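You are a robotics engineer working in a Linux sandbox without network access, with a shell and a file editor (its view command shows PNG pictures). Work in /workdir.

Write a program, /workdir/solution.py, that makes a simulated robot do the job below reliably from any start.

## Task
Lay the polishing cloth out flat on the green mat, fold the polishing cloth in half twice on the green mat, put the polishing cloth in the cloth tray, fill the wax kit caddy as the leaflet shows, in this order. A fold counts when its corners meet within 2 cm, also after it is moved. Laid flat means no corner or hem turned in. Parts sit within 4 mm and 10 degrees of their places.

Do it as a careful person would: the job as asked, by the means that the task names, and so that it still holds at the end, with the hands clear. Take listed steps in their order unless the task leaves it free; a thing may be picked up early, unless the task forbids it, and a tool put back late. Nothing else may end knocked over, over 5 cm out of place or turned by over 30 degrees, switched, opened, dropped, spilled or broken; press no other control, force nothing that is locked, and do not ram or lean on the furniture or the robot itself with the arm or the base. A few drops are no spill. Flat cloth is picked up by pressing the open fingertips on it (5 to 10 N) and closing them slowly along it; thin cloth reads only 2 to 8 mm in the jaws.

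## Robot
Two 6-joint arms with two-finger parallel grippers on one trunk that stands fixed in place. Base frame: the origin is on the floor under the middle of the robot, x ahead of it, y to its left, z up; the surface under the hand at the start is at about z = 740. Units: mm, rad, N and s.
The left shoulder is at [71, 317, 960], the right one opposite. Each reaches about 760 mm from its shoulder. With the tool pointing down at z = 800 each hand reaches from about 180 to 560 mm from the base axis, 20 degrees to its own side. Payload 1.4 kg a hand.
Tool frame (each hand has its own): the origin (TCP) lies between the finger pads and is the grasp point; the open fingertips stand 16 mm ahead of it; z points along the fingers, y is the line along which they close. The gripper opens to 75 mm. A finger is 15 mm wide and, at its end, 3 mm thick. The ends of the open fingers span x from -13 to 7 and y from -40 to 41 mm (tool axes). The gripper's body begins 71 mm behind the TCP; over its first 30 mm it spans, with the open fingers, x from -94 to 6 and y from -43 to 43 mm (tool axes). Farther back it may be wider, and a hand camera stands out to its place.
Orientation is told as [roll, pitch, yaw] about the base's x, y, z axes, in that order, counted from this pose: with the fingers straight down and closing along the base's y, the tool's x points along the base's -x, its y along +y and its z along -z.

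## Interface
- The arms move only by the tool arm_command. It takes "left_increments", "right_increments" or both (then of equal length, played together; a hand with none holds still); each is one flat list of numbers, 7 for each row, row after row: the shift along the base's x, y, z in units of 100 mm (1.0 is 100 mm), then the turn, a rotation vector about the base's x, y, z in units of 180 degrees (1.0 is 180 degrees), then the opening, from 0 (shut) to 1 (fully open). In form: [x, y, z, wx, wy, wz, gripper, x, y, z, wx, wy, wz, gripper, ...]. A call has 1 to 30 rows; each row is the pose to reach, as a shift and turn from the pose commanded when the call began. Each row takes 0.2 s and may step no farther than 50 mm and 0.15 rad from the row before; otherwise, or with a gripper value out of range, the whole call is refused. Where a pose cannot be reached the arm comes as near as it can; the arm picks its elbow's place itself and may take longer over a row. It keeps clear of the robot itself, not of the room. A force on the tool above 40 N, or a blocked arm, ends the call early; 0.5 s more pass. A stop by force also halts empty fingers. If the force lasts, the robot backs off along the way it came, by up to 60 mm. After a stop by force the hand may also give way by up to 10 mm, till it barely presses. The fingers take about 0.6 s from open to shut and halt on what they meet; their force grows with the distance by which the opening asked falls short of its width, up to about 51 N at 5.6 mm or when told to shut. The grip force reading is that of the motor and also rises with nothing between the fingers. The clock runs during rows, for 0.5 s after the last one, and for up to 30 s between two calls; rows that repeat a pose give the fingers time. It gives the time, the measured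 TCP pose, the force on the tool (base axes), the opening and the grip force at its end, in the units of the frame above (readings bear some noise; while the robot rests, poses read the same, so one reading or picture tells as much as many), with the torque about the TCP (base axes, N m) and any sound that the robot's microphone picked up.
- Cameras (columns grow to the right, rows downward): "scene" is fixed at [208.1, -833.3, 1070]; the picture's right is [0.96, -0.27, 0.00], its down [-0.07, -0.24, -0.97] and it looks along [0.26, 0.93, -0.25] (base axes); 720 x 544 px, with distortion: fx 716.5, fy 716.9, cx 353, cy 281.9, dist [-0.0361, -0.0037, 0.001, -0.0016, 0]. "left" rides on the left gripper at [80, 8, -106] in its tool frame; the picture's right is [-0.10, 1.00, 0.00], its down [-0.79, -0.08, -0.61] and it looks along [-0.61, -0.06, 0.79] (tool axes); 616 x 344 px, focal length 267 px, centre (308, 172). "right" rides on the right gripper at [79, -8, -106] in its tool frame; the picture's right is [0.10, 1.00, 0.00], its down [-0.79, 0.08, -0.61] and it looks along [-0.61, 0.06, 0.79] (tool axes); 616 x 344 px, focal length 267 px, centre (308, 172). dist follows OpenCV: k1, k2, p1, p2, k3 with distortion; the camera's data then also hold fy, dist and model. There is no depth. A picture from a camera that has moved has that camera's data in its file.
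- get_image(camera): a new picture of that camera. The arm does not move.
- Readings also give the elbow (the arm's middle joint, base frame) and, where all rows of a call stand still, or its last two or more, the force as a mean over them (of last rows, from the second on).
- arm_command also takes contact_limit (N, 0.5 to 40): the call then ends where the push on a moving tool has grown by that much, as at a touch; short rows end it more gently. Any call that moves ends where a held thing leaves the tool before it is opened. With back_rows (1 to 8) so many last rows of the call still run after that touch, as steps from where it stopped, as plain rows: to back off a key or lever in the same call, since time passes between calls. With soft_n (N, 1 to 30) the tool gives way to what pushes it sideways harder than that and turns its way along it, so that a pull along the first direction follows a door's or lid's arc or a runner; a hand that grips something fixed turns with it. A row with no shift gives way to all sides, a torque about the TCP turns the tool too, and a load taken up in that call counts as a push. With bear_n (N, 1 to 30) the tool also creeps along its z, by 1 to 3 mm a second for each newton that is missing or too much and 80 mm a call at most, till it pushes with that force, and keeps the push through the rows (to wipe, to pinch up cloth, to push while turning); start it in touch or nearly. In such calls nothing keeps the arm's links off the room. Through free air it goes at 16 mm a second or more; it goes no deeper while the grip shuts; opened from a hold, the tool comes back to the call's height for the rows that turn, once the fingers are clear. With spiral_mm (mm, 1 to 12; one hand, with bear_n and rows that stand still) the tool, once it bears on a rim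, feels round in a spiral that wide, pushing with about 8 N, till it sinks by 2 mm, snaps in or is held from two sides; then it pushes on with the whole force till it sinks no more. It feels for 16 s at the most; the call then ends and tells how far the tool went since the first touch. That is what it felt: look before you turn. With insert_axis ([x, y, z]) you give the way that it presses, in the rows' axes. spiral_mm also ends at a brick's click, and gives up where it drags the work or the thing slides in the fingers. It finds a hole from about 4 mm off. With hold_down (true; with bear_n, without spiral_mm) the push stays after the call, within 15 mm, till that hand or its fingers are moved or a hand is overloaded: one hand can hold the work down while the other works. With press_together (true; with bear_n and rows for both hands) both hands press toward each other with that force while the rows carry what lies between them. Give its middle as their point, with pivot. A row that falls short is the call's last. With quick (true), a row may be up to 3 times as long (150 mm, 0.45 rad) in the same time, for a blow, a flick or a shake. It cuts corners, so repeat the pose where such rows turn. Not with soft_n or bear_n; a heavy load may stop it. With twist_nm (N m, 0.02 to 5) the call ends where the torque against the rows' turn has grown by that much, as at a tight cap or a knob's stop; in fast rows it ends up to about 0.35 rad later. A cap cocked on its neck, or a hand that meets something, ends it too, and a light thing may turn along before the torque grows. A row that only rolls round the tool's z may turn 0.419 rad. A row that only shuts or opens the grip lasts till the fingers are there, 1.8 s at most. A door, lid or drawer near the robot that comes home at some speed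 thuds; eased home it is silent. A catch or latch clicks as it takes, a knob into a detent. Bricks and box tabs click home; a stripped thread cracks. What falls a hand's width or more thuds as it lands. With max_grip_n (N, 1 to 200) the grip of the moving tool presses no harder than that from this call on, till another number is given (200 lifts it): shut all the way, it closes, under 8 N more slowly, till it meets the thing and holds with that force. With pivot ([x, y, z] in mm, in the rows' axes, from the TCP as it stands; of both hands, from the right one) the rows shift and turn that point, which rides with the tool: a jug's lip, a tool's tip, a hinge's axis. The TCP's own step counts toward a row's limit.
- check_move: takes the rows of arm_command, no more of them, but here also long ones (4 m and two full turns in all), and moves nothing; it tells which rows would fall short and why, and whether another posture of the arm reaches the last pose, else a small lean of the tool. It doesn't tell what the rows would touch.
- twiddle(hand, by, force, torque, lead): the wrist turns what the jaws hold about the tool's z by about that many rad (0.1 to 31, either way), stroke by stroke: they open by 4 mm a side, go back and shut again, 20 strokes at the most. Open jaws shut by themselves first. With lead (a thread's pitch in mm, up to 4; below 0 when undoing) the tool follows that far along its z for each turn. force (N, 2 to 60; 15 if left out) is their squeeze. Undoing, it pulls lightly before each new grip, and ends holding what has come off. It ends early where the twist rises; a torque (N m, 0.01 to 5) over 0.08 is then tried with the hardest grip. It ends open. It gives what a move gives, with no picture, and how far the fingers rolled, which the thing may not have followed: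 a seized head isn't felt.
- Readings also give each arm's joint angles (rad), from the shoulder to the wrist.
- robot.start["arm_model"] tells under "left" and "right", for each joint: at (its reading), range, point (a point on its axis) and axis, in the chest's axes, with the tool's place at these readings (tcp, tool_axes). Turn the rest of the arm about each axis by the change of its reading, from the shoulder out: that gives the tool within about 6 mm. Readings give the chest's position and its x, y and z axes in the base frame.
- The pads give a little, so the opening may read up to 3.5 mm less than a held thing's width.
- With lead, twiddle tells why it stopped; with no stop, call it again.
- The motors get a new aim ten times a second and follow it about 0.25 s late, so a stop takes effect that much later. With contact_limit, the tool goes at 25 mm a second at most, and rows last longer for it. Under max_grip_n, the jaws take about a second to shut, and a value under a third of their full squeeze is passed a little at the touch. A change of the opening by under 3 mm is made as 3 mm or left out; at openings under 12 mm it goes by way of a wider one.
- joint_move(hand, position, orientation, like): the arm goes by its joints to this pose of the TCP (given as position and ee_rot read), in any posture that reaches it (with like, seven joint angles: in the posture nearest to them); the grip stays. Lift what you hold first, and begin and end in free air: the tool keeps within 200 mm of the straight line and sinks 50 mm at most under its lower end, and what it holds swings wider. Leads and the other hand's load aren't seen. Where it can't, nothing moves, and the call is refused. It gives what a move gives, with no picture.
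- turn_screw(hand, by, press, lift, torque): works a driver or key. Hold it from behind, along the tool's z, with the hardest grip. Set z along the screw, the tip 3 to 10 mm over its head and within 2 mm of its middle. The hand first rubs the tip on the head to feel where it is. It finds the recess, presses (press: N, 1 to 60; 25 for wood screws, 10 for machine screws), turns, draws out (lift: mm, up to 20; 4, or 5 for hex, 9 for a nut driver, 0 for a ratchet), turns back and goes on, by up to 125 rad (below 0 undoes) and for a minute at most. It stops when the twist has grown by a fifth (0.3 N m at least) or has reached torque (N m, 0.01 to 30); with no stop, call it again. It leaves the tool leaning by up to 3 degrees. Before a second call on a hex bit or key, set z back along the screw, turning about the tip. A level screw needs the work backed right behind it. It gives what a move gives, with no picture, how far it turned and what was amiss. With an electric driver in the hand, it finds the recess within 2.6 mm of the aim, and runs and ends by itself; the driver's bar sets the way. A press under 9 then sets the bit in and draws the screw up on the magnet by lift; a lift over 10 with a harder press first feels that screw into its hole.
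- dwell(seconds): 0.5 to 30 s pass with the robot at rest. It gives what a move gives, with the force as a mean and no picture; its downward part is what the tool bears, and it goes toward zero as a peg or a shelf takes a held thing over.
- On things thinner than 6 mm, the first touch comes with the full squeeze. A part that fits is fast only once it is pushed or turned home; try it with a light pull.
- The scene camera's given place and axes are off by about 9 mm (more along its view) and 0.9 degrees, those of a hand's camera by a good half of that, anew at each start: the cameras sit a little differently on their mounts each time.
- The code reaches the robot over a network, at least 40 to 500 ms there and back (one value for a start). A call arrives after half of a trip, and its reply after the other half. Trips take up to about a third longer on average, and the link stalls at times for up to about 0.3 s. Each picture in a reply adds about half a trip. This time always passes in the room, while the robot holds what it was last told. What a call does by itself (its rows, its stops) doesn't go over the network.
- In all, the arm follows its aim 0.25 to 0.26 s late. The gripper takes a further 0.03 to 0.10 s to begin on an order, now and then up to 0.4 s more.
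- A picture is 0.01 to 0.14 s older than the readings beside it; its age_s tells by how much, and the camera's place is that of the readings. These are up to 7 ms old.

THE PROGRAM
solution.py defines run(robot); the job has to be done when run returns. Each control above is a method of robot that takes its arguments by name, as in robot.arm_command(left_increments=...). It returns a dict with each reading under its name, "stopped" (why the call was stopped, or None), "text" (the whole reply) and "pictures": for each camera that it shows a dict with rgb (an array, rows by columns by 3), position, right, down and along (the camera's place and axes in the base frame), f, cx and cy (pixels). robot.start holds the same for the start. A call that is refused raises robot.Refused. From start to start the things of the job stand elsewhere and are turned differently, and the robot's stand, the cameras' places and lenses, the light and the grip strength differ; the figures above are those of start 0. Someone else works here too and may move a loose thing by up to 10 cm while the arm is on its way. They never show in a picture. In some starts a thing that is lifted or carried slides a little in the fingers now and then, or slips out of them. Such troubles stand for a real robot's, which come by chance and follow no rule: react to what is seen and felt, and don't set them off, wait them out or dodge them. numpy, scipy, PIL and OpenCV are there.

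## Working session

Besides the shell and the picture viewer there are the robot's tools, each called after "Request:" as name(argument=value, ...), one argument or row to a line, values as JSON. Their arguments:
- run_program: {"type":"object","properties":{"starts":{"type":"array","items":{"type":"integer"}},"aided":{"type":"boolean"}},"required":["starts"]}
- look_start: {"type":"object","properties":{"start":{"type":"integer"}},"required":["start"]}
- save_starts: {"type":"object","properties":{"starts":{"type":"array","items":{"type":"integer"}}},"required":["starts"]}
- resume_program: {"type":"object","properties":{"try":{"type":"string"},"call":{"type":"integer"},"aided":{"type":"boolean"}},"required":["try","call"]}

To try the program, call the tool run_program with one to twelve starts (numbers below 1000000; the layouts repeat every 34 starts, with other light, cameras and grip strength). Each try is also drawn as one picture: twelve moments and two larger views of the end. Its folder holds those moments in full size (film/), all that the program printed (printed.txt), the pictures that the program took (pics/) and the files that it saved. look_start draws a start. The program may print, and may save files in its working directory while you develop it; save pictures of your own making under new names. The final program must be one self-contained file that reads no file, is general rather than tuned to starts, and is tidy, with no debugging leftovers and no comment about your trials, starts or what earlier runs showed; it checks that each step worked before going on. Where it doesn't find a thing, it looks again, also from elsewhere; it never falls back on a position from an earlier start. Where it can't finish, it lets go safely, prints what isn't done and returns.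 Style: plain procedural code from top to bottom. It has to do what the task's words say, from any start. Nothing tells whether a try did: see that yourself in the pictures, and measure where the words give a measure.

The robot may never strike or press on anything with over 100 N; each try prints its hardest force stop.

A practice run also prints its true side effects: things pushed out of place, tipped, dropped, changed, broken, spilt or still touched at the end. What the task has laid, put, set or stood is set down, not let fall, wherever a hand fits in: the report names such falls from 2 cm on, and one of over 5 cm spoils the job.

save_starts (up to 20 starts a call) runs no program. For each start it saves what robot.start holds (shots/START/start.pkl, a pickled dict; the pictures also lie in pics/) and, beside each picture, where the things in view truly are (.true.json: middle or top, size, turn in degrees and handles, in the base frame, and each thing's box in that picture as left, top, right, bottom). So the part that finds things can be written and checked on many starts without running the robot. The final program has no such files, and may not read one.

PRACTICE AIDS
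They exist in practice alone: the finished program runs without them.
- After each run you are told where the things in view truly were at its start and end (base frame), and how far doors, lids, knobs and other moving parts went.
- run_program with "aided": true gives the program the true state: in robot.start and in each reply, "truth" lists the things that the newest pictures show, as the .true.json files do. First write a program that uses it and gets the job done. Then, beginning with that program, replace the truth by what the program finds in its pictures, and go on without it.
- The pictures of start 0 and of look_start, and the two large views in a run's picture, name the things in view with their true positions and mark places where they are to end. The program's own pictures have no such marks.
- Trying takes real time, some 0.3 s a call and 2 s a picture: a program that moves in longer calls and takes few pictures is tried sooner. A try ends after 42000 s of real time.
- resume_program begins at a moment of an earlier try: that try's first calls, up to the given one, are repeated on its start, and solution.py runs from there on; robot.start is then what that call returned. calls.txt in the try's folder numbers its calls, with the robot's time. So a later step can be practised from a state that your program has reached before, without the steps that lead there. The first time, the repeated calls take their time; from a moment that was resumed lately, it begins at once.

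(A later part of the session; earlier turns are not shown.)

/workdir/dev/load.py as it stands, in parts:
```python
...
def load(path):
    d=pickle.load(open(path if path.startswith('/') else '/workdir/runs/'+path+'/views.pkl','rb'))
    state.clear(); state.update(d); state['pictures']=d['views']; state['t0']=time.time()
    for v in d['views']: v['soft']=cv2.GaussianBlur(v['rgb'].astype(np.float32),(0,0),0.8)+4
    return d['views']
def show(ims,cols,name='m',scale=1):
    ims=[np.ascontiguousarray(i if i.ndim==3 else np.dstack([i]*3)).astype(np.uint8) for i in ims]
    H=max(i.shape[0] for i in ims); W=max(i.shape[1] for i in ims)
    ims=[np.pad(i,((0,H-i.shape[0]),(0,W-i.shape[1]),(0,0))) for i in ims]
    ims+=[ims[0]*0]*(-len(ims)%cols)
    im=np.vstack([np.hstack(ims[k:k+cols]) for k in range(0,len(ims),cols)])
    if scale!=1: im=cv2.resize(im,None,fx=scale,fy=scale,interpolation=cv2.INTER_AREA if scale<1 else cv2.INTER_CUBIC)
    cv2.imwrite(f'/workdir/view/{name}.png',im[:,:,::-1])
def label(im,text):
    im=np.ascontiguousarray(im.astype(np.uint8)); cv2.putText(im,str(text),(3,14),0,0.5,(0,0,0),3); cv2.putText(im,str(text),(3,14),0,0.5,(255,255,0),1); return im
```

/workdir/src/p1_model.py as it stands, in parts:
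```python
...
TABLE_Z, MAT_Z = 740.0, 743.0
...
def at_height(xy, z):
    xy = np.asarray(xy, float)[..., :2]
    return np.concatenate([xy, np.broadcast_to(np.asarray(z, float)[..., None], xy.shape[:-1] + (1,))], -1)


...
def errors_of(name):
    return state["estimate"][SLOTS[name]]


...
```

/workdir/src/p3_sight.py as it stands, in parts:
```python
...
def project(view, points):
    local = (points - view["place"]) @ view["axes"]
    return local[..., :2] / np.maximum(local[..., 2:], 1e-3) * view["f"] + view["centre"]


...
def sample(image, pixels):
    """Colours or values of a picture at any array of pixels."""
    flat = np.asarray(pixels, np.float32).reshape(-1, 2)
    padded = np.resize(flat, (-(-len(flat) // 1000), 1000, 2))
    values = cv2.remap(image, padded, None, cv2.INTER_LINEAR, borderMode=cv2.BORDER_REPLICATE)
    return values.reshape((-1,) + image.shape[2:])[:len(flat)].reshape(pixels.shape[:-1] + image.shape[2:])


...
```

Request:
run_program(
  starts=[0,1,2,3,4,5,6,7],
  aided=true,
)

```text
start 0: the program ran to its end; ended at 76 s after 54 calls; force stops 0; side effects: none; picture: runs/006_start0/film.png
truly, at the start (base frame, mm): polishing cloth middle [389.0, 99.0, 767.0], its own corners [[392.0, 162.0, 744.0], [471.0, 117.0, 750.0], [313.0, 26.0, 744.0], [366.0, 171.0, 752.0]], 24% lying open; green mat top [440.0, 100.0, 743.0], turned -90.0 degrees; tray top [440.0, -255.0, 744.0], turned -90.0 degrees; wax kit caddy middle [607.0, 544.0, 755.0], turned 47.0 degrees; polish bottle middle [419.0, 408.0, 797.0], turned 140.0 degrees; glass rinse bottle middle [284.0, 472.0, 795.0], turned 106.0 degrees; tire gel bottle middle [330.0, 388.0, 790.0], turned 35.0 degrees; detailing brush middle [695.0, 348.0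, 806.0], turned -95.0 degrees; car wax tin middle [353.0, 685.0, 763.0], turned -129.0 degrees; buffing pad middle [408.0, 509.0, 767.0], turned -121.0 degrees; waxing pad middle [514.0, 367.0, 767.0], turned -111.0 degrees; cloth tray middle [440.0, -255.0, 754.0], turned -90.0 degrees
truly, at the end (base frame, mm): polishing cloth middle [424.0, 45.0, 762.0], its own corners [[337.0, 143.0, 748.0], [449.0, 67.0, 744.0], [462.0, -141.0, 741.0], [395.0, 113.0, 746.0]], 23% lying open; green mat top [440.0, 100.0, 743.0], turned -90.0 degrees; tray top [440.0, -255.0, 744.0], turned -90.0 degrees; wax kit caddy middle [607.0, 544.0, 755.0], turned 47.0 degrees; polish bottle middle [419.0, 408.0, 797.0], turned 140.0 degrees; glass rinse bottle middle [284.0, 472.0, 795.0], turned 106.0 degrees; tire gel bottle middle [330.0, 388.0, 790.0], turned 35.0 degrees; detailing brush middle [695.0, 348.0, 806.0], turned -95.0 degrees; car wax tin middle [353.0, 685.0, 763.0], turned -129.0 degrees; buffing pad middle [408.0, 509.0, 767.0], turned -121.0 degrees; waxing pad middle [514.0, 367.0, 767.0], turned -111.0 degrees; leaflet middle [780.0, 79.0, 873.0], turned -78.0 degrees; cloth tray middle [440.0, -255.0, 754.0], turned -90.0 degrees

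start 1: the program crashed; ended at 92 s after 47 calls; force stops 0; side effects: none; picture: runs/006_start1/film.png
truly, at the start (base frame, mm): polishing cloth middle [450.0, -166.0, 762.0], its own corners [[504.0, -107.0, 744.0], [541.0, -196.0, 750.0], [363.0, -160.0, 744.0], [467.0, -101.0, 745.0]], 25% lying open; green mat top [490.0, -200.0, 743.0], turned -90.0 degrees; tray top [490.0, -555.0, 744.0], turned -90.0 degrees; wax kit caddy middle [592.0, 177.0, 755.0], turned -96.0 degrees; polish bottle middle [457.0, 300.0, 797.0], turned -69.0 degrees; glass rinse bottle middle [369.0, 351.0, 795.0], turned 49.0 degrees; tire gel bottle middle [722.0, 157.0, 790.0], turned -87.0 degrees; detailing brush middle [722.0, 75.0, 806.0], turned -99.0 degrees; car wax tin middle [411.0, 77.0, 763.0], turned -35.0 degrees; buffing pad middle [435.0, 218.0, 767.0], turned 82.0 degrees; waxing pad middle [362.0, 187.0, 767.0], turned -89.0 degrees; cloth tray middle [490.0, -555.0, 754.0], turned -90.0 degrees
truly, at the end (base frame, mm): polishing cloth middle [473.0, -150.0, 763.0], its own corners [[523.0, -98.0, 747.0], [563.0, -159.0, 747.0], [411.0, -309.0, 744.0], [439.0, -93.0, 752.0]], 26% lying open; green mat top [490.0, -200.0, 743.0], turned -90.0 degrees; tray top [490.0, -555.0, 744.0], turned -90.0 degrees; wax kit caddy middle [592.0, 177.0, 755.0], turned -96.0 degrees; polish bottle middle [457.0, 300.0, 797.0], turned -69.0 degrees; glass rinse bottle middle [369.0, 351.0, 795.0], turned 49.0 degrees; tire gel bottle middle [722.0, 157.0, 790.0], turned -87.0 degrees; detailing brush middle [722.0, 75.0, 806.0], turned -99.0 degrees; car wax tin middle [411.0, 77.0, 763.0], turned -35.0 degrees; buffing pad middle [435.0,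 218.0, 767.0], turned 82.0 degrees; waxing pad middle [362.0, 187.0, 767.0], turned -89.0 degrees
Traceback (most recent call last):
  File "solution.py", line 951, in run
    carry(hand, [start + (hang - 5) * UP, start + way * hang * 0.6 + hang * 0.38 * UP, end], 30, tool_turn(bearing(end - SHOULDER[hand]) + state["goal"][hand][5]))
    ~~~~~^^^^^^^^^^^^^^^^^^^^^^^^^^^^^^^^^^^^^^^^^^^^^^^^^^^^^^^^^^^^^^^^^^^^^^^^^^^^^^^^^^^^^^^^^^^^^^^^^^^^^^^^^^^^^^^^^^^^^^^^^^^^^^^^^^^^^^^^^^^^^^^^^^^^^^^^^^
  File "solution.py", line 914, in carry
    raise GiveUp("no way to carry %s" % (points,))
<run_path>.GiveUp: no way to carry [array([ 480.91123589,  -27.22369645, 1157.02573226]), array([ 480.91123589, -278.6391358 ,  902.22977826]), array([ 480.91123589, -441.24942871,  768.        ])]

start 2: the program crashed; ended at 76 s after 43 calls; force stops 0; side effects: wx cloth is still touched; picture: runs/006_start2/film.png
truly, at the start (base frame, mm): polishing cloth middle [360.0, 182.0, 764.0], its own corners [[393.0, 230.0, 744.0], [458.0, 163.0, 760.0], [283.0, 141.0, 744.0], [343.0, 256.0, 744.0]], 27% lying open; green mat top [340.0, 150.0, 743.0], turned -90.0 degrees; tray top [340.0, -205.0, 744.0], turned -90.0 degrees; wax kit caddy middle [515.0, 562.0, 755.0], turned -155.0 degrees; polish bottle middle [380.0, 406.0, 797.0], turned 110.0 degrees; glass rinse bottle middle [315.0, 476.0, 795.0], turned -69.0 degrees; tire gel bottle middle [331.0, 599.0, 790.0], turned -42.0 degrees; detailing brush middle [576.0, 393.0, 806.0], turned -101.0 degrees; car wax tin middle [240.0, 410.0, 763.0], turned -86.0 degrees; buffing pad middle [251.0, 607.0, 767.0], turned 155.0 degrees; waxing pad middle [205.0, 516.0, 767.0], turned -77.0 degrees; cloth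 tray middle [340.0, -205.0, 754.0], turned -90.0 degrees; leaflet middle [665.0, 89.0, 873.0], turned -93.0 degrees
truly, at the end (base frame, mm): polishing cloth middle [322.0, 132.0, 760.0], its own corners [[368.0, 239.0, 744.0], [382.0, 183.0, 744.0], [281.0, 220.0, 775.0], [287.0, 212.0, 758.0]], 25% lying open; green mat top [340.0, 150.0, 743.0], turned -90.0 degrees; tray top [340.0, -205.0, 744.0], turned -90.0 degrees; wax kit caddy middle [515.0, 562.0, 755.0], turned -155.0 degrees; polish bottle middle [380.0, 406.0, 797.0], turned 110.0 degrees; glass rinse bottle middle [315.0, 476.0, 795.0], turned -69.0 degrees; tire gel bottle middle [331.0, 599.0, 790.0], turned -42.0 degrees; detailing brush middle [576.0, 393.0, 806.0], turned -101.0 degrees; car wax tin middle [240.0, 410.0, 763.0], turned -86.0 degrees; buffing pad middle [251.0, 607.0, 767.0], turned 155.0 degrees; waxing pad middle [205.0, 516.0, 767.0], turned -77.0 degrees; drying block middle [576.0, 393.0, 755.0], turned -101.0 degrees; leaflet middle [665.0, 89.0, 873.0], turned -93.0 degrees; cloth tray middle [340.0, -205.0, 754.0], turned -90.0 degrees
Traceback (most recent call last):
  File "solution.py", line 944, in run
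    carry(hand, [here + 120 * UP, start + height * UP], 35)
    ~~~~~^^^^^^^^^^^^^^^^^^^^^^^^^^^^^^^^^^^^^^^^^^^^^^^^^^
  File "solution.py", line 914, in carry
    raise GiveUp("no way to carry %s" % (points,))
<run_path>.GiveUp: no way to carry [array([338.70618471, 217.29349946, 871.98562045]), array([ 310.8196758 ,  -17.86998395, 1163.        ])]

start 3: the program ran to its end; ended at 101 s after 54 calls; force stops 0; side effects: none; picture: runs/006_start3/film.png
truly, at the start (base frame, mm): polishing cloth middle [461.0, 136.0, 765.0], its own corners [[501.0, 185.0, 744.0], [548.0, 113.0, 752.0], [355.0, 112.0, 744.0], [479.0, 203.0, 761.0]], 25% lying open; green mat top [440.0, 150.0, 743.0], turned -90.0 degrees; tray top [440.0, -205.0, 744.0], turned -90.0 degrees; wax kit caddy middle [543.0, 599.0, 755.0], turned 85.0 degrees; polish bottle middle [718.0, 475.0, 797.0], turned -14.0 degrees; glass rinse bottle middle [418.0, 590.0, 795.0], turned -120.0 degrees; tire gel bottle middle [524.0, 403.0, 790.0], turned 97.0 degrees; detailing brush middle [611.0, 412.0, 806.0], turned -85.0 degrees; car wax tin middle [282.0, 429.0, 763.0], turned -79.0 degrees; buffing pad middle [313.0, 587.0, 767.0], turned 23.0 degrees; waxing pad middle [310.0, 513.0, 767.0], turned -75.0 degrees; cloth tray middle [440.0, -205.0, 754.0], turned -90.0 degrees
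truly, at the end (base frame, mm): polishing cloth middle [433.0, 177.0, 752.0], its own corners [[405.0, -38.0, 744.0], [538.0, 174.0, 756.0], [412.0, 397.0, 741.0], [359.0, 118.0, 744.0]], 44% lying open; green mat top [440.0, 150.0, 743.0], turned -90.0 degrees; tray top [440.0, -205.0, 744.0], turned -90.0 degrees; wax kit caddy middle [543.0, 599.0, 755.0], turned 85.0 degrees; polish bottle middle [718.0, 475.0, 797.0], turned -14.0 degrees; glass rinse bottle middle [418.0, 590.0, 795.0], turned -120.0 degrees; tire gel bottle middle [524.0, 403.0, 790.0], turned 97.0 degrees; detailing brush middle [611.0, 412.0, 806.0], turned -85.0 degrees; car wax tin middle [282.0, 429.0, 763.0], turned -79.0 degrees; buffing pad middle [313.0, 587.0, 767.0], turned 23.0 degrees; waxing pad middle [310.0, 513.0, 767.0], turned -75.0 degrees; drying block middle [611.0, 412.0, 755.0], turned -85.0 degrees; cloth tray middle [440.0, -205.0, 754.0], turned -90.0 degrees

start 4: the program ran to its end; ended at 93 s after 55 calls; force stops 0; side effects: none; picture: runs/006_start4/film.png
truly, at the start (base frame, mm): polishing cloth middle [337.0, -153.0, 762.0], its own corners [[360.0, -83.0, 744.0], [425.0, -150.0, 751.0], [248.0, -175.0, 744.0], [312.0, -76.0, 744.0]], 24% lying open; green mat top [390.0, -100.0, 743.0], turned -90.0 degrees; tray top [390.0, -455.0, 744.0], turned -90.0 degrees; wax kit caddy middle [534.0, 318.0, 755.0], turned 103.0 degrees; polish bottle middle [380.0, 207.0, 797.0], turned 167.0 degrees; glass rinse bottle middle [318.0, 456.0, 795.0], turned 12.0 degrees; tire gel bottle middle [479.0, 145.0, 790.0], turned 3.0 degrees; detailing brush middle [617.0, 118.0, 806.0], turned -89.0 degrees; car wax tin middle [289.0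, 181.0, 763.0], turned -95.0 degrees; buffing pad middle [256.0, 255.0, 767.0], turned 77.0 degrees; waxing pad middle [261.0, 346.0, 767.0], turned -127.0 degrees; drying block middle [617.0, 118.0, 755.0], turned -89.0 degrees; cloth tray middle [390.0, -455.0, 754.0], turned -90.0 degrees
truly, at the end (base frame, mm): polishing cloth middle [379.0, -90.0, 759.0], its own corners [[382.0, -33.0, 744.0], [385.0, -300.0, 744.0], [424.0, -54.0, 751.0], [332.0, 107.0, 744.0]], 43% lying open; green mat top [390.0, -100.0, 743.0], turned -90.0 degrees; tray top [390.0, -455.0, 744.0], turned -90.0 degrees; wax kit caddy middle [534.0, 318.0, 755.0], turned 103.0 degrees; polish bottle middle [380.0, 207.0, 797.0], turned 167.0 degrees; glass rinse bottle middle [318.0, 456.0, 795.0], turned 12.0 degrees; tire gel bottle middle [479.0, 145.0, 790.0], turned 3.0 degrees; detailing brush middle [617.0, 118.0, 806.0], turned -89.0 degrees; car wax tin middle [289.0, 181.0, 763.0], turned -95.0 degrees; buffing pad middle [256.0, 255.0, 767.0], turned 77.0 degrees; waxing pad middle [261.0, 346.0, 767.0], turned -127.0 degrees; drying block middle [617.0, 118.0, 755.0], turned -89.0 degrees

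start 5: the program ran to its end; ended at 81 s after 56 calls; force stops 0; side effects: none; picture: runs/006_start5/film.png
truly, at the start (base frame, mm): polishing cloth middle [392.0, 108.0, 764.0], its own corners [[403.0, 176.0, 746.0], [485.0, 132.0, 750.0], [333.0, 54.0, 744.0], [378.0, 186.0, 746.0]], 26% lying open; green mat top [390.0, 100.0, 743.0], turned -90.0 degrees; tray top [390.0, -255.0, 744.0], turned -90.0 degrees; wax kit caddy middle [490.0, 491.0, 755.0], turned -90.0 degrees; polish bottle middle [371.0, 427.0, 797.0], turned -96.0 degrees; glass rinse bottle middle [369.0, 361.0, 795.0], turned 114.0 degrees; tire gel bottle middle [314.0, 484.0, 790.0], turned -84.0 degrees; detailing brush middle [652.0, 375.0, 806.0], turned -98.0 degrees; car wax tin middle [276.0, 388.0, 763.0], turned 148.0 degrees; buffing pad middle [371.0, 590.0, 767.0], turned 158.0 degrees; waxing pad middle [286.0, 560.0, 767.0], turned -135.0 degrees; cloth tray middle [390.0, -255.0, 754.0], turned -90.0 degrees
truly, at the end (base frame, mm): polishing cloth middle [375.0, 120.0, 753.0], its own corners [[311.0, 300.0, 771.0], [372.0, 95.0, 765.0], [375.0, -96.0, 744.0], [351.0, 107.0, 744.0]], 41% lying open; green mat top [390.0, 100.0, 743.0], turned -90.0 degrees; tray top [390.0, -255.0, 744.0], turned -90.0 degrees; wax kit caddy middle [490.0, 491.0, 755.0], turned -90.0 degrees; glass rinse bottle middle [369.0, 361.0, 795.0], turned 114.0 degrees; tire gel bottle middle [314.0, 484.0, 790.0], turned -84.0 degrees; detailing brush middle [652.0, 375.0, 806.0], turned -98.0 degrees; car wax tin middle [276.0, 388.0, 763.0], turned 148.0 degrees; waxing pad middle [286.0, 560.0, 767.0], turned -135.0 degrees; cloth tray middle [390.0,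 -255.0, 754.0], turned -90.0 degrees

start 6: the program crashed; ended at 12 s after 10 calls; force stops 0; side effects: none; picture: runs/006_start6/film.png
truly, at the start (base frame, mm): polishing cloth middle [341.0, 68.0, 762.0], its own corners [[376.0, 119.0, 744.0], [446.0, 52.0, 758.0], [257.0, 36.0, 744.0], [318.0, 134.0, 744.0]], 24% lying open; green mat top [340.0, 0.0, 743.0], turned -90.0 degrees; tray top [340.0, -355.0, 744.0], turned -90.0 degrees; wax kit caddy middle [447.0, 417.0, 755.0], turned 81.0 degrees; polish bottle middle [314.0, 347.0, 797.0], turned -54.0 degrees; glass rinse bottle middle [210.0, 431.0, 795.0], turned 132.0 degrees; tire gel bottle middle [319.0, 425.0, 790.0], turned 40.0 degrees; detailing brush middle [576.0, 262.0, 806.0], turned -82.0 degrees; car wax tin middle [225.0, 275.0, 763.0], turned -117.0 degrees; buffing pad middle [320.0, 574.0, 767.0], turned -76.0 degrees; waxing pad middle [177.0, 361.0, 767.0], turned -74.0 degrees; cloth tray middle [340.0, -355.0, 754.0], turned -90.0 degrees; drying block middle [576.0, 262.0, 755.0], turned -82.0 degrees
truly, at the end (base frame, mm): polishing cloth middle [341.0, 68.0, 762.0], its own corners [[376.0, 119.0, 744.0], [446.0, 52.0, 758.0], [257.0, 36.0, 744.0], [318.0, 134.0, 744.0]], 24% lying open; green mat top [340.0, 0.0, 743.0], turned -90.0 degrees; tray top [340.0, -355.0, 744.0], turned -90.0 degrees; wax kit caddy middle [447.0, 417.0, 755.0], turned 81.0 degrees; polish bottle middle [314.0, 347.0, 797.0], turned -54.0 degrees; glass rinse bottle middle [210.0, 431.0, 795.0], turned 132.0 degrees; tire gel bottle middle [319.0, 425.0, 790.0], turned 40.0 degrees; detailing brush middle [576.0, 262.0, 806.0], turned -82.0 degrees; car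 wax tin middle [225.0, 275.0, 763.0], turned -117.0 degrees; buffing pad middle [320.0, 574.0, 767.0], turned -76.0 degrees; waxing pad middle [177.0, 361.0, 767.0], turned -74.0 degrees; cloth tray middle [340.0, -355.0, 754.0], turned -90.0 degrees; drying block middle [576.0, 262.0, 755.0], turned -82.0 degrees
Traceback (most recent call last):
  File "solution.py", line 928, in run
    calibrate()
    ~~~~~~~~~^^
  File "solution.py", line 839, in calibrate
    view = look_from(hand, mat_points(), mat_points()[8] + np.array(offset) * (1, sign, 1), FULL_OPENING)
  File "solution.py", line 735, in look_from
    travel(hand, q, opening)
    ~~~~~~^^^^^^^^^^^^^^^^^^
  File "solution.py", line 503, in travel
    return play({hand: rows}, {hand: opening})
  File "solution.py", line 356, in play
    reading = state["reading"] = state["robot"].arm_command(**increments, **options)
                                 ~~~~~~~~~~~~~~~~~~~~~~~~~~^^^^^^^^^^^^^^^^^^^^^^^^^
Refused: row 1 steps farther than a row can; nothing moved

start 7: the program ran to its end; ended at 76 s after 55 calls; force stops 0; side effects: none; picture: runs/006_start7/film.png
truly, at the start (base frame, mm): polishing cloth middle [418.0, 170.0, 760.0], its own corners [[464.0, 241.0, 744.0], [524.0, 157.0, 772.0], [326.0, 135.0, 744.0], [382.0, 237.0, 744.0]], 24% lying open; green mat top [440.0, 150.0, 743.0], turned -90.0 degrees; tray top [440.0, -205.0, 744.0], turned -90.0 degrees; wax kit caddy middle [528.0, 525.0, 755.0], turned -98.0 degrees; polish bottle middle [676.0, 562.0, 797.0], turned 71.0 degrees; glass rinse bottle middle [393.0, 539.0, 795.0], turned -167.0 degrees; tire gel bottle middle [262.0, 670.0, 790.0], turned 96.0 degrees; detailing brush middle [689.0, 409.0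, 806.0], turned -112.0 degrees; car wax tin middle [319.0, 425.0, 763.0], turned 47.0 degrees; buffing pad middle [323.0, 620.0, 767.0], turned 86.0 degrees; waxing pad middle [313.0, 508.0, 767.0], turned -93.0 degrees; cloth tray middle [440.0, -205.0, 754.0], turned -90.0 degrees
truly, at the end (base frame, mm): polishing cloth middle [430.0, 159.0, 756.0], its own corners [[432.0, 82.0, 744.0], [402.0, 0.0, 744.0], [458.0, 257.0, 744.0], [404.0, 301.0, 744.0]], 32% lying open; green mat top [440.0, 150.0, 743.0], turned -90.0 degrees; tray top [440.0, -205.0, 744.0], turned -90.0 degrees; wax kit caddy middle [528.0, 525.0, 755.0], turned -98.0 degrees; polish bottle middle [676.0, 562.0, 797.0], turned 71.0 degrees; glass rinse bottle middle [393.0, 539.0, 795.0], turned -167.0 degrees; tire gel bottle middle [262.0, 670.0, 790.0], turned 96.0 degrees; detailing brush middle [689.0, 409.0, 806.0], turned -112.0 degrees; car wax tin middle [319.0, 425.0, 763.0], turned 47.0 degrees; buffing pad middle [323.0, 620.0, 767.0], turned 86.0 degrees; waxing pad middle [313.0, 508.0, 767.0], turned -93.0 degrees; cloth tray middle [440.0, -205.0, 754.0], turned -90.0 degrees; drying block middle [689.0, 409.0, 755.0], turned -112.0 degrees
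```

```bash
cd /workdir; for s in 0 1 2 3 4 5 7; do echo == $s; grep -E "TRUTH|hang|variant" runs/006_start$s/log.txt; done; cat runs/006_start3/log.txt | sed -n '30,200p'
```

```text
== 0
  33.2    79 TRUTH start [[392, 162, 744], [471, 117, 750], [313, 26, 744], [366, 171, 752]] open 0.24 top 826.0 sides [ 28.7  91.1 182.4 154.6]
  44.1   164 TRUTH hanging [[393, 262, 943], [498, 198, 996], [450, 144, 938], [380, 271, 1023]] open 0.15 top 1111.0 sides [ 81.5 133.9  92.6 168.1]
  44.1   164 hang 135.0052615452098 2
  54.7   248 TRUTH laid [[436, 227, 761], [474, 161, 744], [425, 127, 745], [403, 165, 748]] open 0.17 top 810.0 sides [71.4 78.  59.6 44. ]
  54.7   248 variant 0
  66.2   406 TRUTH hanging [[406, -30, 1060], [493, -56, 1109], [403, -129, 1004], [427, -41, 1087]] open 0.13 top 1189.0 sides [ 35.9 103.2 156.4 123.3]
  66.2   406 hang 159.00199851123966 2
  76.1   505 TRUTH laid [[337, 143, 748], [449, 67, 744], [462, -141, 741], [395, 113, 746]] open 0.23 top 803.0 sides [ 65.3 135.4 208.4 262.7]
== 1
  35.1    83 TRUTH start [[504, -107, 744], [541, -196, 750], [363, -160, 744], [467, -101, 745]] open 0.25 top 819.0 sides [ 37.5  96.6 181.7 119.6]
  51.0   188 TRUTH hanging [[558, -274, 1048], [566, -334, 1052], [425, -314, 893], [523, -278, 1054]] open 0.14 top 1116.0 sides [ 35.7  60.7 213.5 191.9]
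  51.0   188 hang 180.0230683925338 2
  72.9   356 TRUTH laid [[523, -98, 747], [563, -159, 746], [416, -306, 744], [438, -93, 751]] open 0.26 top 812.0 sides [ 85.2  73.  207.9 214.2]
  72.9   356 variant 1
  89.2   415 TRUTH hanging [[523, -98, 747], [563, -159, 747], [411, -309, 744], [439, -93, 752]] open 0.26 top 811.0 sides [ 84.3  72.9 213.6 218. ]
  89.2   415 hang 419.0257322552443 2
== 2
  31.1    77 TRUTH start [[393, 230, 744], [458, 163, 760], [283, 141, 744], [343, 256, 744]] open 0.27 top 819.0 sides [ 56.4  94.7 177.1 129.7]
  47.5   196 TRUTH hanging [[334, 263, 874], [368, 235, 893], [264, 268, 922], [280, 253, 919]] open 0.13 top 1092.0 sides [ 71.   48.  112.9  22.1]
  47.5   196 hang 199.00624835320764 0
  63.9   308 TRUTH laid [[355, 236, 744], [381, 183, 746], [276, 218, 774], [286, 212, 758]] open 0.24 top 808.0 sides [ 74.4  59.1 114.2  19.8]
  63.9   308 variant 0
== 3
  40.2    99 TRUTH start [[501, 185, 744], [548, 113, 752], [355, 112, 744], [479, 203, 761]] open 0.25 top 823.0 sides [ 33.1  86.4 193.2 154.7]
  55.8   219 TRUTH hanging [[480, 286, 998], [508, 214, 1021], [419, 247, 886], [439, 298, 1059]] open 0.14 top 1092.0 sides [ 74.5  80.6 165.  181.5]
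  55.8   219 hang 187.02897799595826 2
  69.3   333 TRUTH laid [[504, 132, 744], [466, 71, 744], [393, 213, 750], [467, 125, 753]] open 0.19 top 813.0 sides [ 38.7  71.9 159.8 115. ]
  69.3   333 variant 1
  85.9   408 TRUTH hanging [[400, -11, 744], [526, -15, 913], [434, -25, 1144], [443, 93, 842]] open 0.14 top 1157.0 sides [149.2 210.8 248.8 324.4]
  85.9   408 hang 419.05006806546953 0
  99.7   471 TRUTH laid [[405, -38, 744], [538, 174, 756], [412, 397, 741], [359, 118, 744]] open 0.44 top 769.0 sides [162.6 250.6 256.6 284. ]
== 4
  38.4    89 TRUTH start [[360, -83, 744], [425, -150, 751], [248, -175, 744], [312, -76, 744]] open 0.24 top 818.0 sides [ 48.5  93.6 178.9 117.9]
  56.6   221 TRUTH hanging [[422, -136, 1026], [423, -226, 826], [339, -237, 886], [390, -146, 1030]] open 0.14 top 1128.0 sides [ 33.8 219.3 103.8 177.8]
  56.6   221 hang 247.0024612660925 1
  68.6   305 TRUTH laid [[379, 79, 744], [432, -174, 747], [341, -158, 744], [338, 88, 744]] open 0.36 top 807.0 sides [ 42.  258.5  92.4 246. ]
  68.6   305 variant 0
  80.3   385 TRUTH hanging [[377, 64, 922], [382, 59, 1141], [340, 110, 930], [324, 138, 812]] open 0.16 top 1177.0 sides [142.8 219.1 221.1 122.3]
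  80.3   385 hang 351.0226577178621 3
  92.8   448 TRUTH laid [[382, -33, 744], [385, -300, 744], [424, -54, 751], [332, 107, 744]] open 0.43 top 795.0 sides [148.7 267.  249.2 185.6]
== 5
  32.1    78 TRUTH start [[403, 176, 746], [485, 132, 750], [333, 54, 744], [378, 186, 746]] open 0.26 top 806.0 sides [ 26.9  93.1 171.  139.5]
  43.5   165 TRUTH hanging [[357, 274, 926], [465, 200, 1034], [412, 153, 908], [323, 242, 955]] open 0.16 top 1102.0 sides [ 55.  169.7 144.5 134.4]
  43.5   165 hang 165.03405512404038 2
  54.4   251 TRUTH laid [[386, 201, 774], [468, 40, 749], [401, 149, 744], [373, 177, 751]] open 0.2 top 806.0 sides [ 35.7 182.4 128.   40.2]
  54.4   251 variant 0
  69.9   410 TRUTH hanging [[366, -12, 1099], [372, -85, 906], [338, -111, 831], [391, -87, 999]] open 0.12 top 1168.0 sides [127.5 206.4  86.4 177.8]
  69.9   410 hang 332.1186182516881 2
  80.9   472 TRUTH laid [[311, 300, 771], [372, 95, 765], [375, -96, 744], [351, 107, 744]] open 0.41 top 778.0 sides [198.9 214.  192.2 204.4]
== 7
  30.9    76 TRUTH start [[464, 241, 744], [524, 157, 772], [326, 135, 744], [382, 237, 744]] open 0.24 top 795.0 sides [ 82.1 107.  201.2 116.4]
  42.5   159 TRUTH hanging [[486, 276, 882], [472, 244, 880], [391, 229, 870], [383, 291, 889]] open 0.14 top 1075.0 sides [104.3  35.   83.   65.3]
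  42.5   159 hang 203.0190295862144 2
  54.4   242 TRUTH laid [[475, 211, 744], [461, 208, 757], [335, 193, 755], [351, 226, 744]] open 0.23 top 797.0 sides [124.9  19.3 126.9  38.3]
  54.4   242 variant 1
  64.9   318 TRUTH hanging [[441, 51, 892], [393, 0, 845], [460, 39, 1108], [436, 4, 1130]] open 0.12 top 1163.0 sides [242.6  84.3 274.2  47.8]
  64.9   318 hang 318.0138101936411 1
  75.8   395 TRUTH laid [[432, 82, 744], [402, 0, 744], [458, 257, 744], [404, 301, 744]] open 0.32 top 794.0 sides [220.8  87.3 263.   69.7]
  35.4    86   fingertips right miss [3.5 6.  2.8 5. ]
  35.4    86 mat [424. 145.] -0.9533831758967192
  40.2    95   right 16 rows to [ 219.  -455.3 1051.8] off [ 1.2 -0.1  0.1] F [3.6, -1.4, 2.6] w 75.0  
  40.2    99 TRUTH start [[501, 185, 744], [548, 113, 752], [355, 112, 744], [479, 203, 761]] open 0.25 top 823.0 sides [ 33.1  86.4 193.2 154.7]
  43.4   104   left 7 rows to [444.8 131.2 847.1] off [ 1.7 -0.4  2.3] F [-6.3, 3.4, -0.6] w 75.0  
  45.4   113   left 5 rows to [444.7 131.2 781. ] off [0.1 1.1 3. ] F [-3.3, 2.7, 3.1] w 75.0  
  46.5   120   settle [array([0.5, 0.1, 0.7])]
  47.8   130   left 2 rows to [444.7 131.2 767. ] off [ 1.2 -0.5  5.5] F [0.5, -0.5, 3.0] w 75.0  
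  47.8   134   picture 11 left
  52.2   171   left 8 rows to [444.7 131.2 767. ] off [-1.2 -2.1  4.9] F [-0.9, 0.0, 5.2] w 8.1  
  52.2   176   picture 12 left
  55.8   213   left 10 rows to [ 404.   255.1 1073. ] off [ 1.3 -1.6 -1.8] F [3.8, -0.4, 1.0] w 7.4  
  55.8   219 TRUTH hanging [[480, 286, 998], [508, 214, 1021], [419, 247, 886], [439, 298, 1059]] open 0.14 top 1092.0 sides [ 74.5  80.6 165.  181.5]
  55.8   219 hang 187.02897799595826 2
  57.9   236   picture 13 left
  62.2   279   left 13 rows to [403.8  73.2 768. ] off [3.6 7.  8.8] F [-4.5, 6.6, 4.4] w 7.4  
  64.3   301   left 2 rows to [403.8  73.2 768. ] off [1.4 1.  6.2] F [-2.3, 1.8, 1.9] w 49.6  
  66.0   315   left 3 rows to [403.5  53.4 838.1] off [ 0.3  2.  -3.1] F [-2.7, 3.4, -2.3] w 49.6  
  69.3   327   left 12 rows to [ 355.4  141.7 1030.4] off [ 0.1  0.6 -2.2] F [2.4, -1.7, 3.3] w 0.0  
  69.3   330   picture 14 left
  69.3   330     mat points 241 of 249 rms 0.11 surprise 0.7 shift [-0.2 -0.8  0.1] turn [ 0.1  0.  -0. ]
  69.3   333 TRUTH laid [[504, 132, 744], [466, 71, 744], [393, 213, 750], [467, 125, 753]] open 0.19 top 813.0 sides [ 38.7  71.9 159.8 115. ]
  69.3   333 variant 1
  75.8   345   left 21 rows to [383.7 187.2 804. ] off [-0.7 -0.6  0.6] F [-2.4, 0.1, 3.3] w 45.3  
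  77.1   351   left 2 rows to [383.7 187.2 773. ] off [ 1.1 -0.6  1.1] F [-0.7, 0.8, 3.5] w 45.3  
  78.7   360   left 3 rows to [383.7 187.2 752. ] off [ 0.4  0.  10.8] F [-1.1, 0.5, 7.2] w 45.3  
  78.7   363   picture 15 left
  81.4   377   left 5 rows to [383.7 187.2 752. ] off [ 0.8 -1.6 10.9] F [0.2, 0.6, 7.2] w 2.2  
  81.4   381   picture 16 left
  85.9   404   left 14 rows to [ 404.   -24.9 1163.1] off [ 1.9  2.5 -2.9] F [-6.5, 5.6, -8.6] w 2.2  
  85.9   408 TRUTH hanging [[400, -11, 744], [526, -15, 913], [434, -25, 1144], [443, 93, 842]] open 0.14 top 1157.0 sides [149.2 210.8 248.8 324.4]
  85.9   408 hang 419.05006806546953 0
  88.0   421   picture 17 left
  93.8   447   left 20 rows to [403.8 389.  768. ] off [ 2.8 -2.3  0.9] F [-1.8, -1.1, 0.4] w 2.2  
  95.6   457   left 2 rows to [403.8 389.  768. ] off [ 2.3 -0.8  0.6] F [-3.1, -2.1, 1.3] w 50.2  
  97.2   462   left 3 rows to [403.6 408.9 838. ] off [-0.7 -0.5 -3.1] F [0.0, -1.2, -1.7] w 50.2  
  99.7   466   left 8 rows to [328.5 162.  996.4] off [ 0.9  0.7 -3.4] F [2.8, -1.3, -1.1] w 0.0  
  99.7   469   picture 18 left
  99.7   469     mat points 242 of 246 rms 0.11 surprise 1.2 shift [ 0.8 -0.1  0.5] turn [0.  0.2 0.1]
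  99.7   471 TRUTH laid [[405, -38, 744], [538, 174, 756], [412, 397, 741], [359, 118, 744]] open 0.44 top 769.0 sides [162.6 250.6 256.6 284. ]
```

View /workdir/runs/006_start3/film.png

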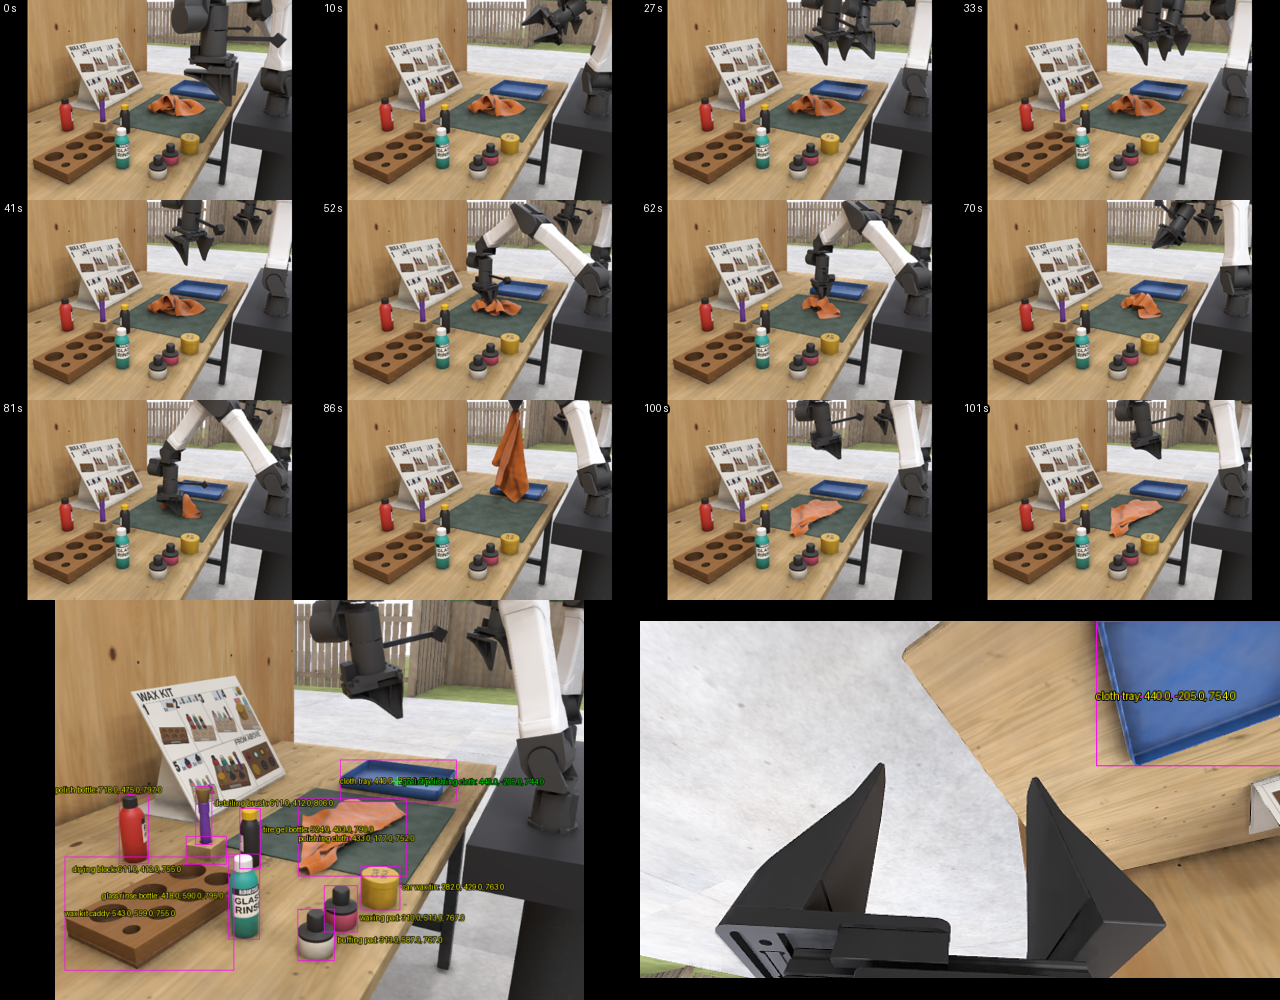

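```bash
cd /workdir/dev; cat > v1.py <<'EOF'
from load import *
run=sys.argv[1]
def ortho(v,cell=1.0,half=(230,280),z=MAT_Z+3):
    m=errors_of('mat')
    x,y=np.meshgrid(np.arange(half[0],-half[0],-cell),np.arange(half[1],-half[1],-cell),indexing='ij')
    P=at_height(np.stack([x+m[0],y+m[1]],-1),z)
    return sample(v['rgb'],np.clip(project(v,P),-9,9999))
ims=[]
for p in sorted(glob.glob(f'/workdir/runs/{run}_start*/views.pkl')):
    V=load(p)
    for v in V:
        if v.get('overview'):
            ims.append(label(ortho(v,1.4),p.split('/')[-2]+' '+str(v['number'])))
show(ims,4)
EOF
python3 v1.py 006
```

```text
(no output)
```

View /workdir/view/m.png

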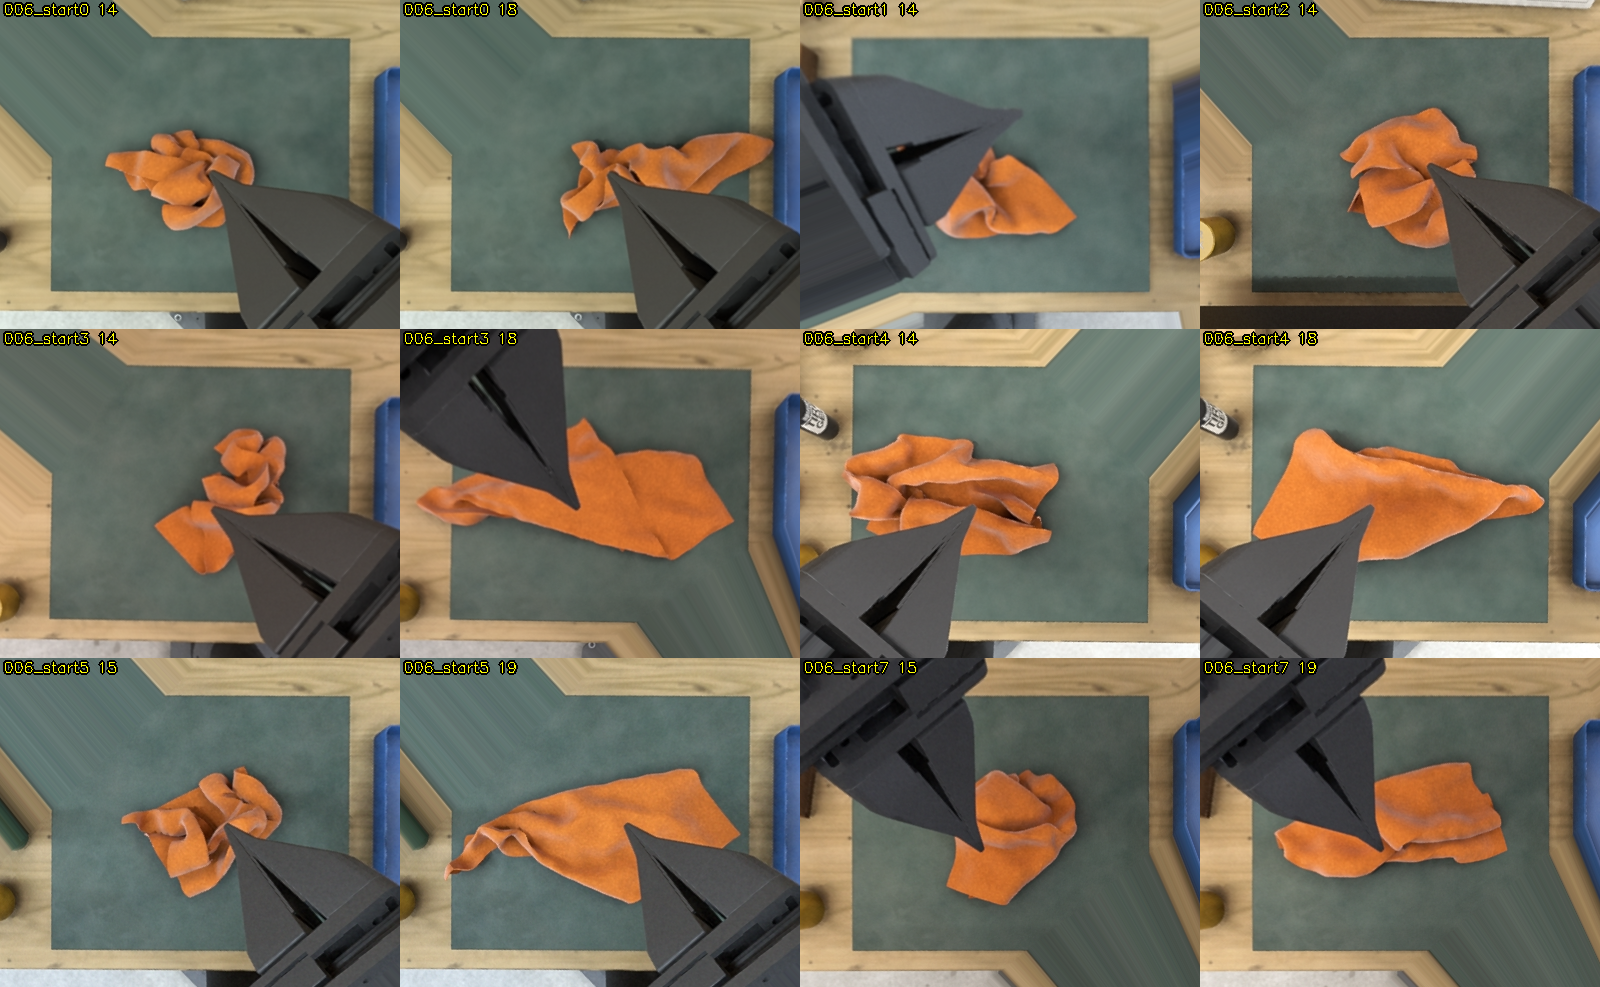

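```bash
cd /workdir/dev; for s in 0 1 2 4 5 7; do echo == $s; grep -A9 variant ../runs/006_start$s/log.txt | grep rows | cut -c1-130 | tail -3; done; cat > v2.py <<'EOF'
from load import *
ims=[]
for s in (1,3,7,4,5):
    V=load(f'006_start{s}')
    k=[i for i,v in enumerate(V) if v.get('overview')][0]
    for v in V[k+1:k+4]: ims.append(label(v['rgb'].copy(),f"{s} {v['number']} w{v['opening']}"))
show(ims,3,scale=0.85)
EOF
python3 v2.py
```

```text
== 0
  60.1   287   left 3 rows to [429.  103.9 752. ] off [ 2.8  0.3 12.4] F [-0.5, -0.9, 7.3] w 45.0  
  62.6   332   left 5 rows to [429.  103.9 752. ] off [ 5.8 -0.1 15.4] F [-1.9, -0.4, 8.2] w 12.4  
  66.2   403   left 14 rows to [ 429.6  -71.8 1163. ] off [-4.6 -1.  -3.5] F [-4.9, 7.7, -7.2] w 8.0  
== 1
  81.7   377   right 3 rows to [ 434.4 -282.5  752. ] off [ 0.1  1.4 10.3] F [1.8, 0.6, 7.3] w 45.1  
  84.5   396   right 5 rows to [ 434.4 -282.5  752. ] off [ 0.1  2.2 11.2] F [-4.3, 1.0, 1.4] w 17.0 stopped in row 3 (right hand)
  89.2   412   right 15 rows to [ 480.9  -27.2 1163. ] off [-1.7 -1.   2.1] F [-6.0, -5.0, -7.0] w 0.0  
== 2
  72.0   329   left 2 rows to [338.7 217.3 773. ] off [ 0.5 -0.3  0.6] F [0.2, -0.8, 2.6] w 45.2  
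  73.3   338   left 3 rows to [338.7 217.3 752. ] off [-0.9 -1.2 10.7] F [-3.5, 1.2, 11.7] w 45.2  
  75.7   358   left 5 rows to [338.7 217.3 752. ] off [12.7 -4.7  9.7] F [-0.6, 0.6, 9.3] w 2.3  
== 4
  73.5   324   right 3 rows to [ 424.1 -156.9  752. ] off [ 0.7  0.3 10. ] F [-1.9, -0.1, 9.4] w 44.6  
  76.0   345   right 5 rows to [ 424.1 -156.9  752. ] off [-7.8 -3.  10. ] F [-4.9, -1.7, 7.8] w 2.5  
  80.3   382   right 15 rows to [ 369.5   66.4 1163. ] off [-0.5 -0.1 -0.9] F [4.6, 5.0, 6.4] w 2.5  
== 5
  59.4   277   left 3 rows to [393.2 126.2 752. ] off [ 0.1 -0.4 12. ] F [-2.1, 0.4, 9.0] w 45.3  
  66.1   368   left 5 rows to [393.2 126.2 752. ] off [-1.7  1.  11.9] F [-2.3, 1.1, 8.4] w 2.7  
  69.9   408   left 14 rows to [ 369.9  -72.3 1163.1] off [-1.8  3.1 -2.3] F [-5.6, 8.2, -9.6] w 2.7  
== 7
  58.7   261   left 3 rows to [355.7 182.9 752. ] off [-0.3 -1.4 12.6] F [-1.6, 1.9, 11.7] w 44.3  
  61.0   284   left 5 rows to [355.7 182.9 752. ] off [ 8.9 -5.4 14.5] F [-1.1, 3.0, 12.9] w 6.5  
  64.9   316   left 14 rows to [ 422.3  -18.2 1163. ] off [-1.5  1.8 -1.7] F [-7.5, 7.2, -7.9] w 2.4  
```

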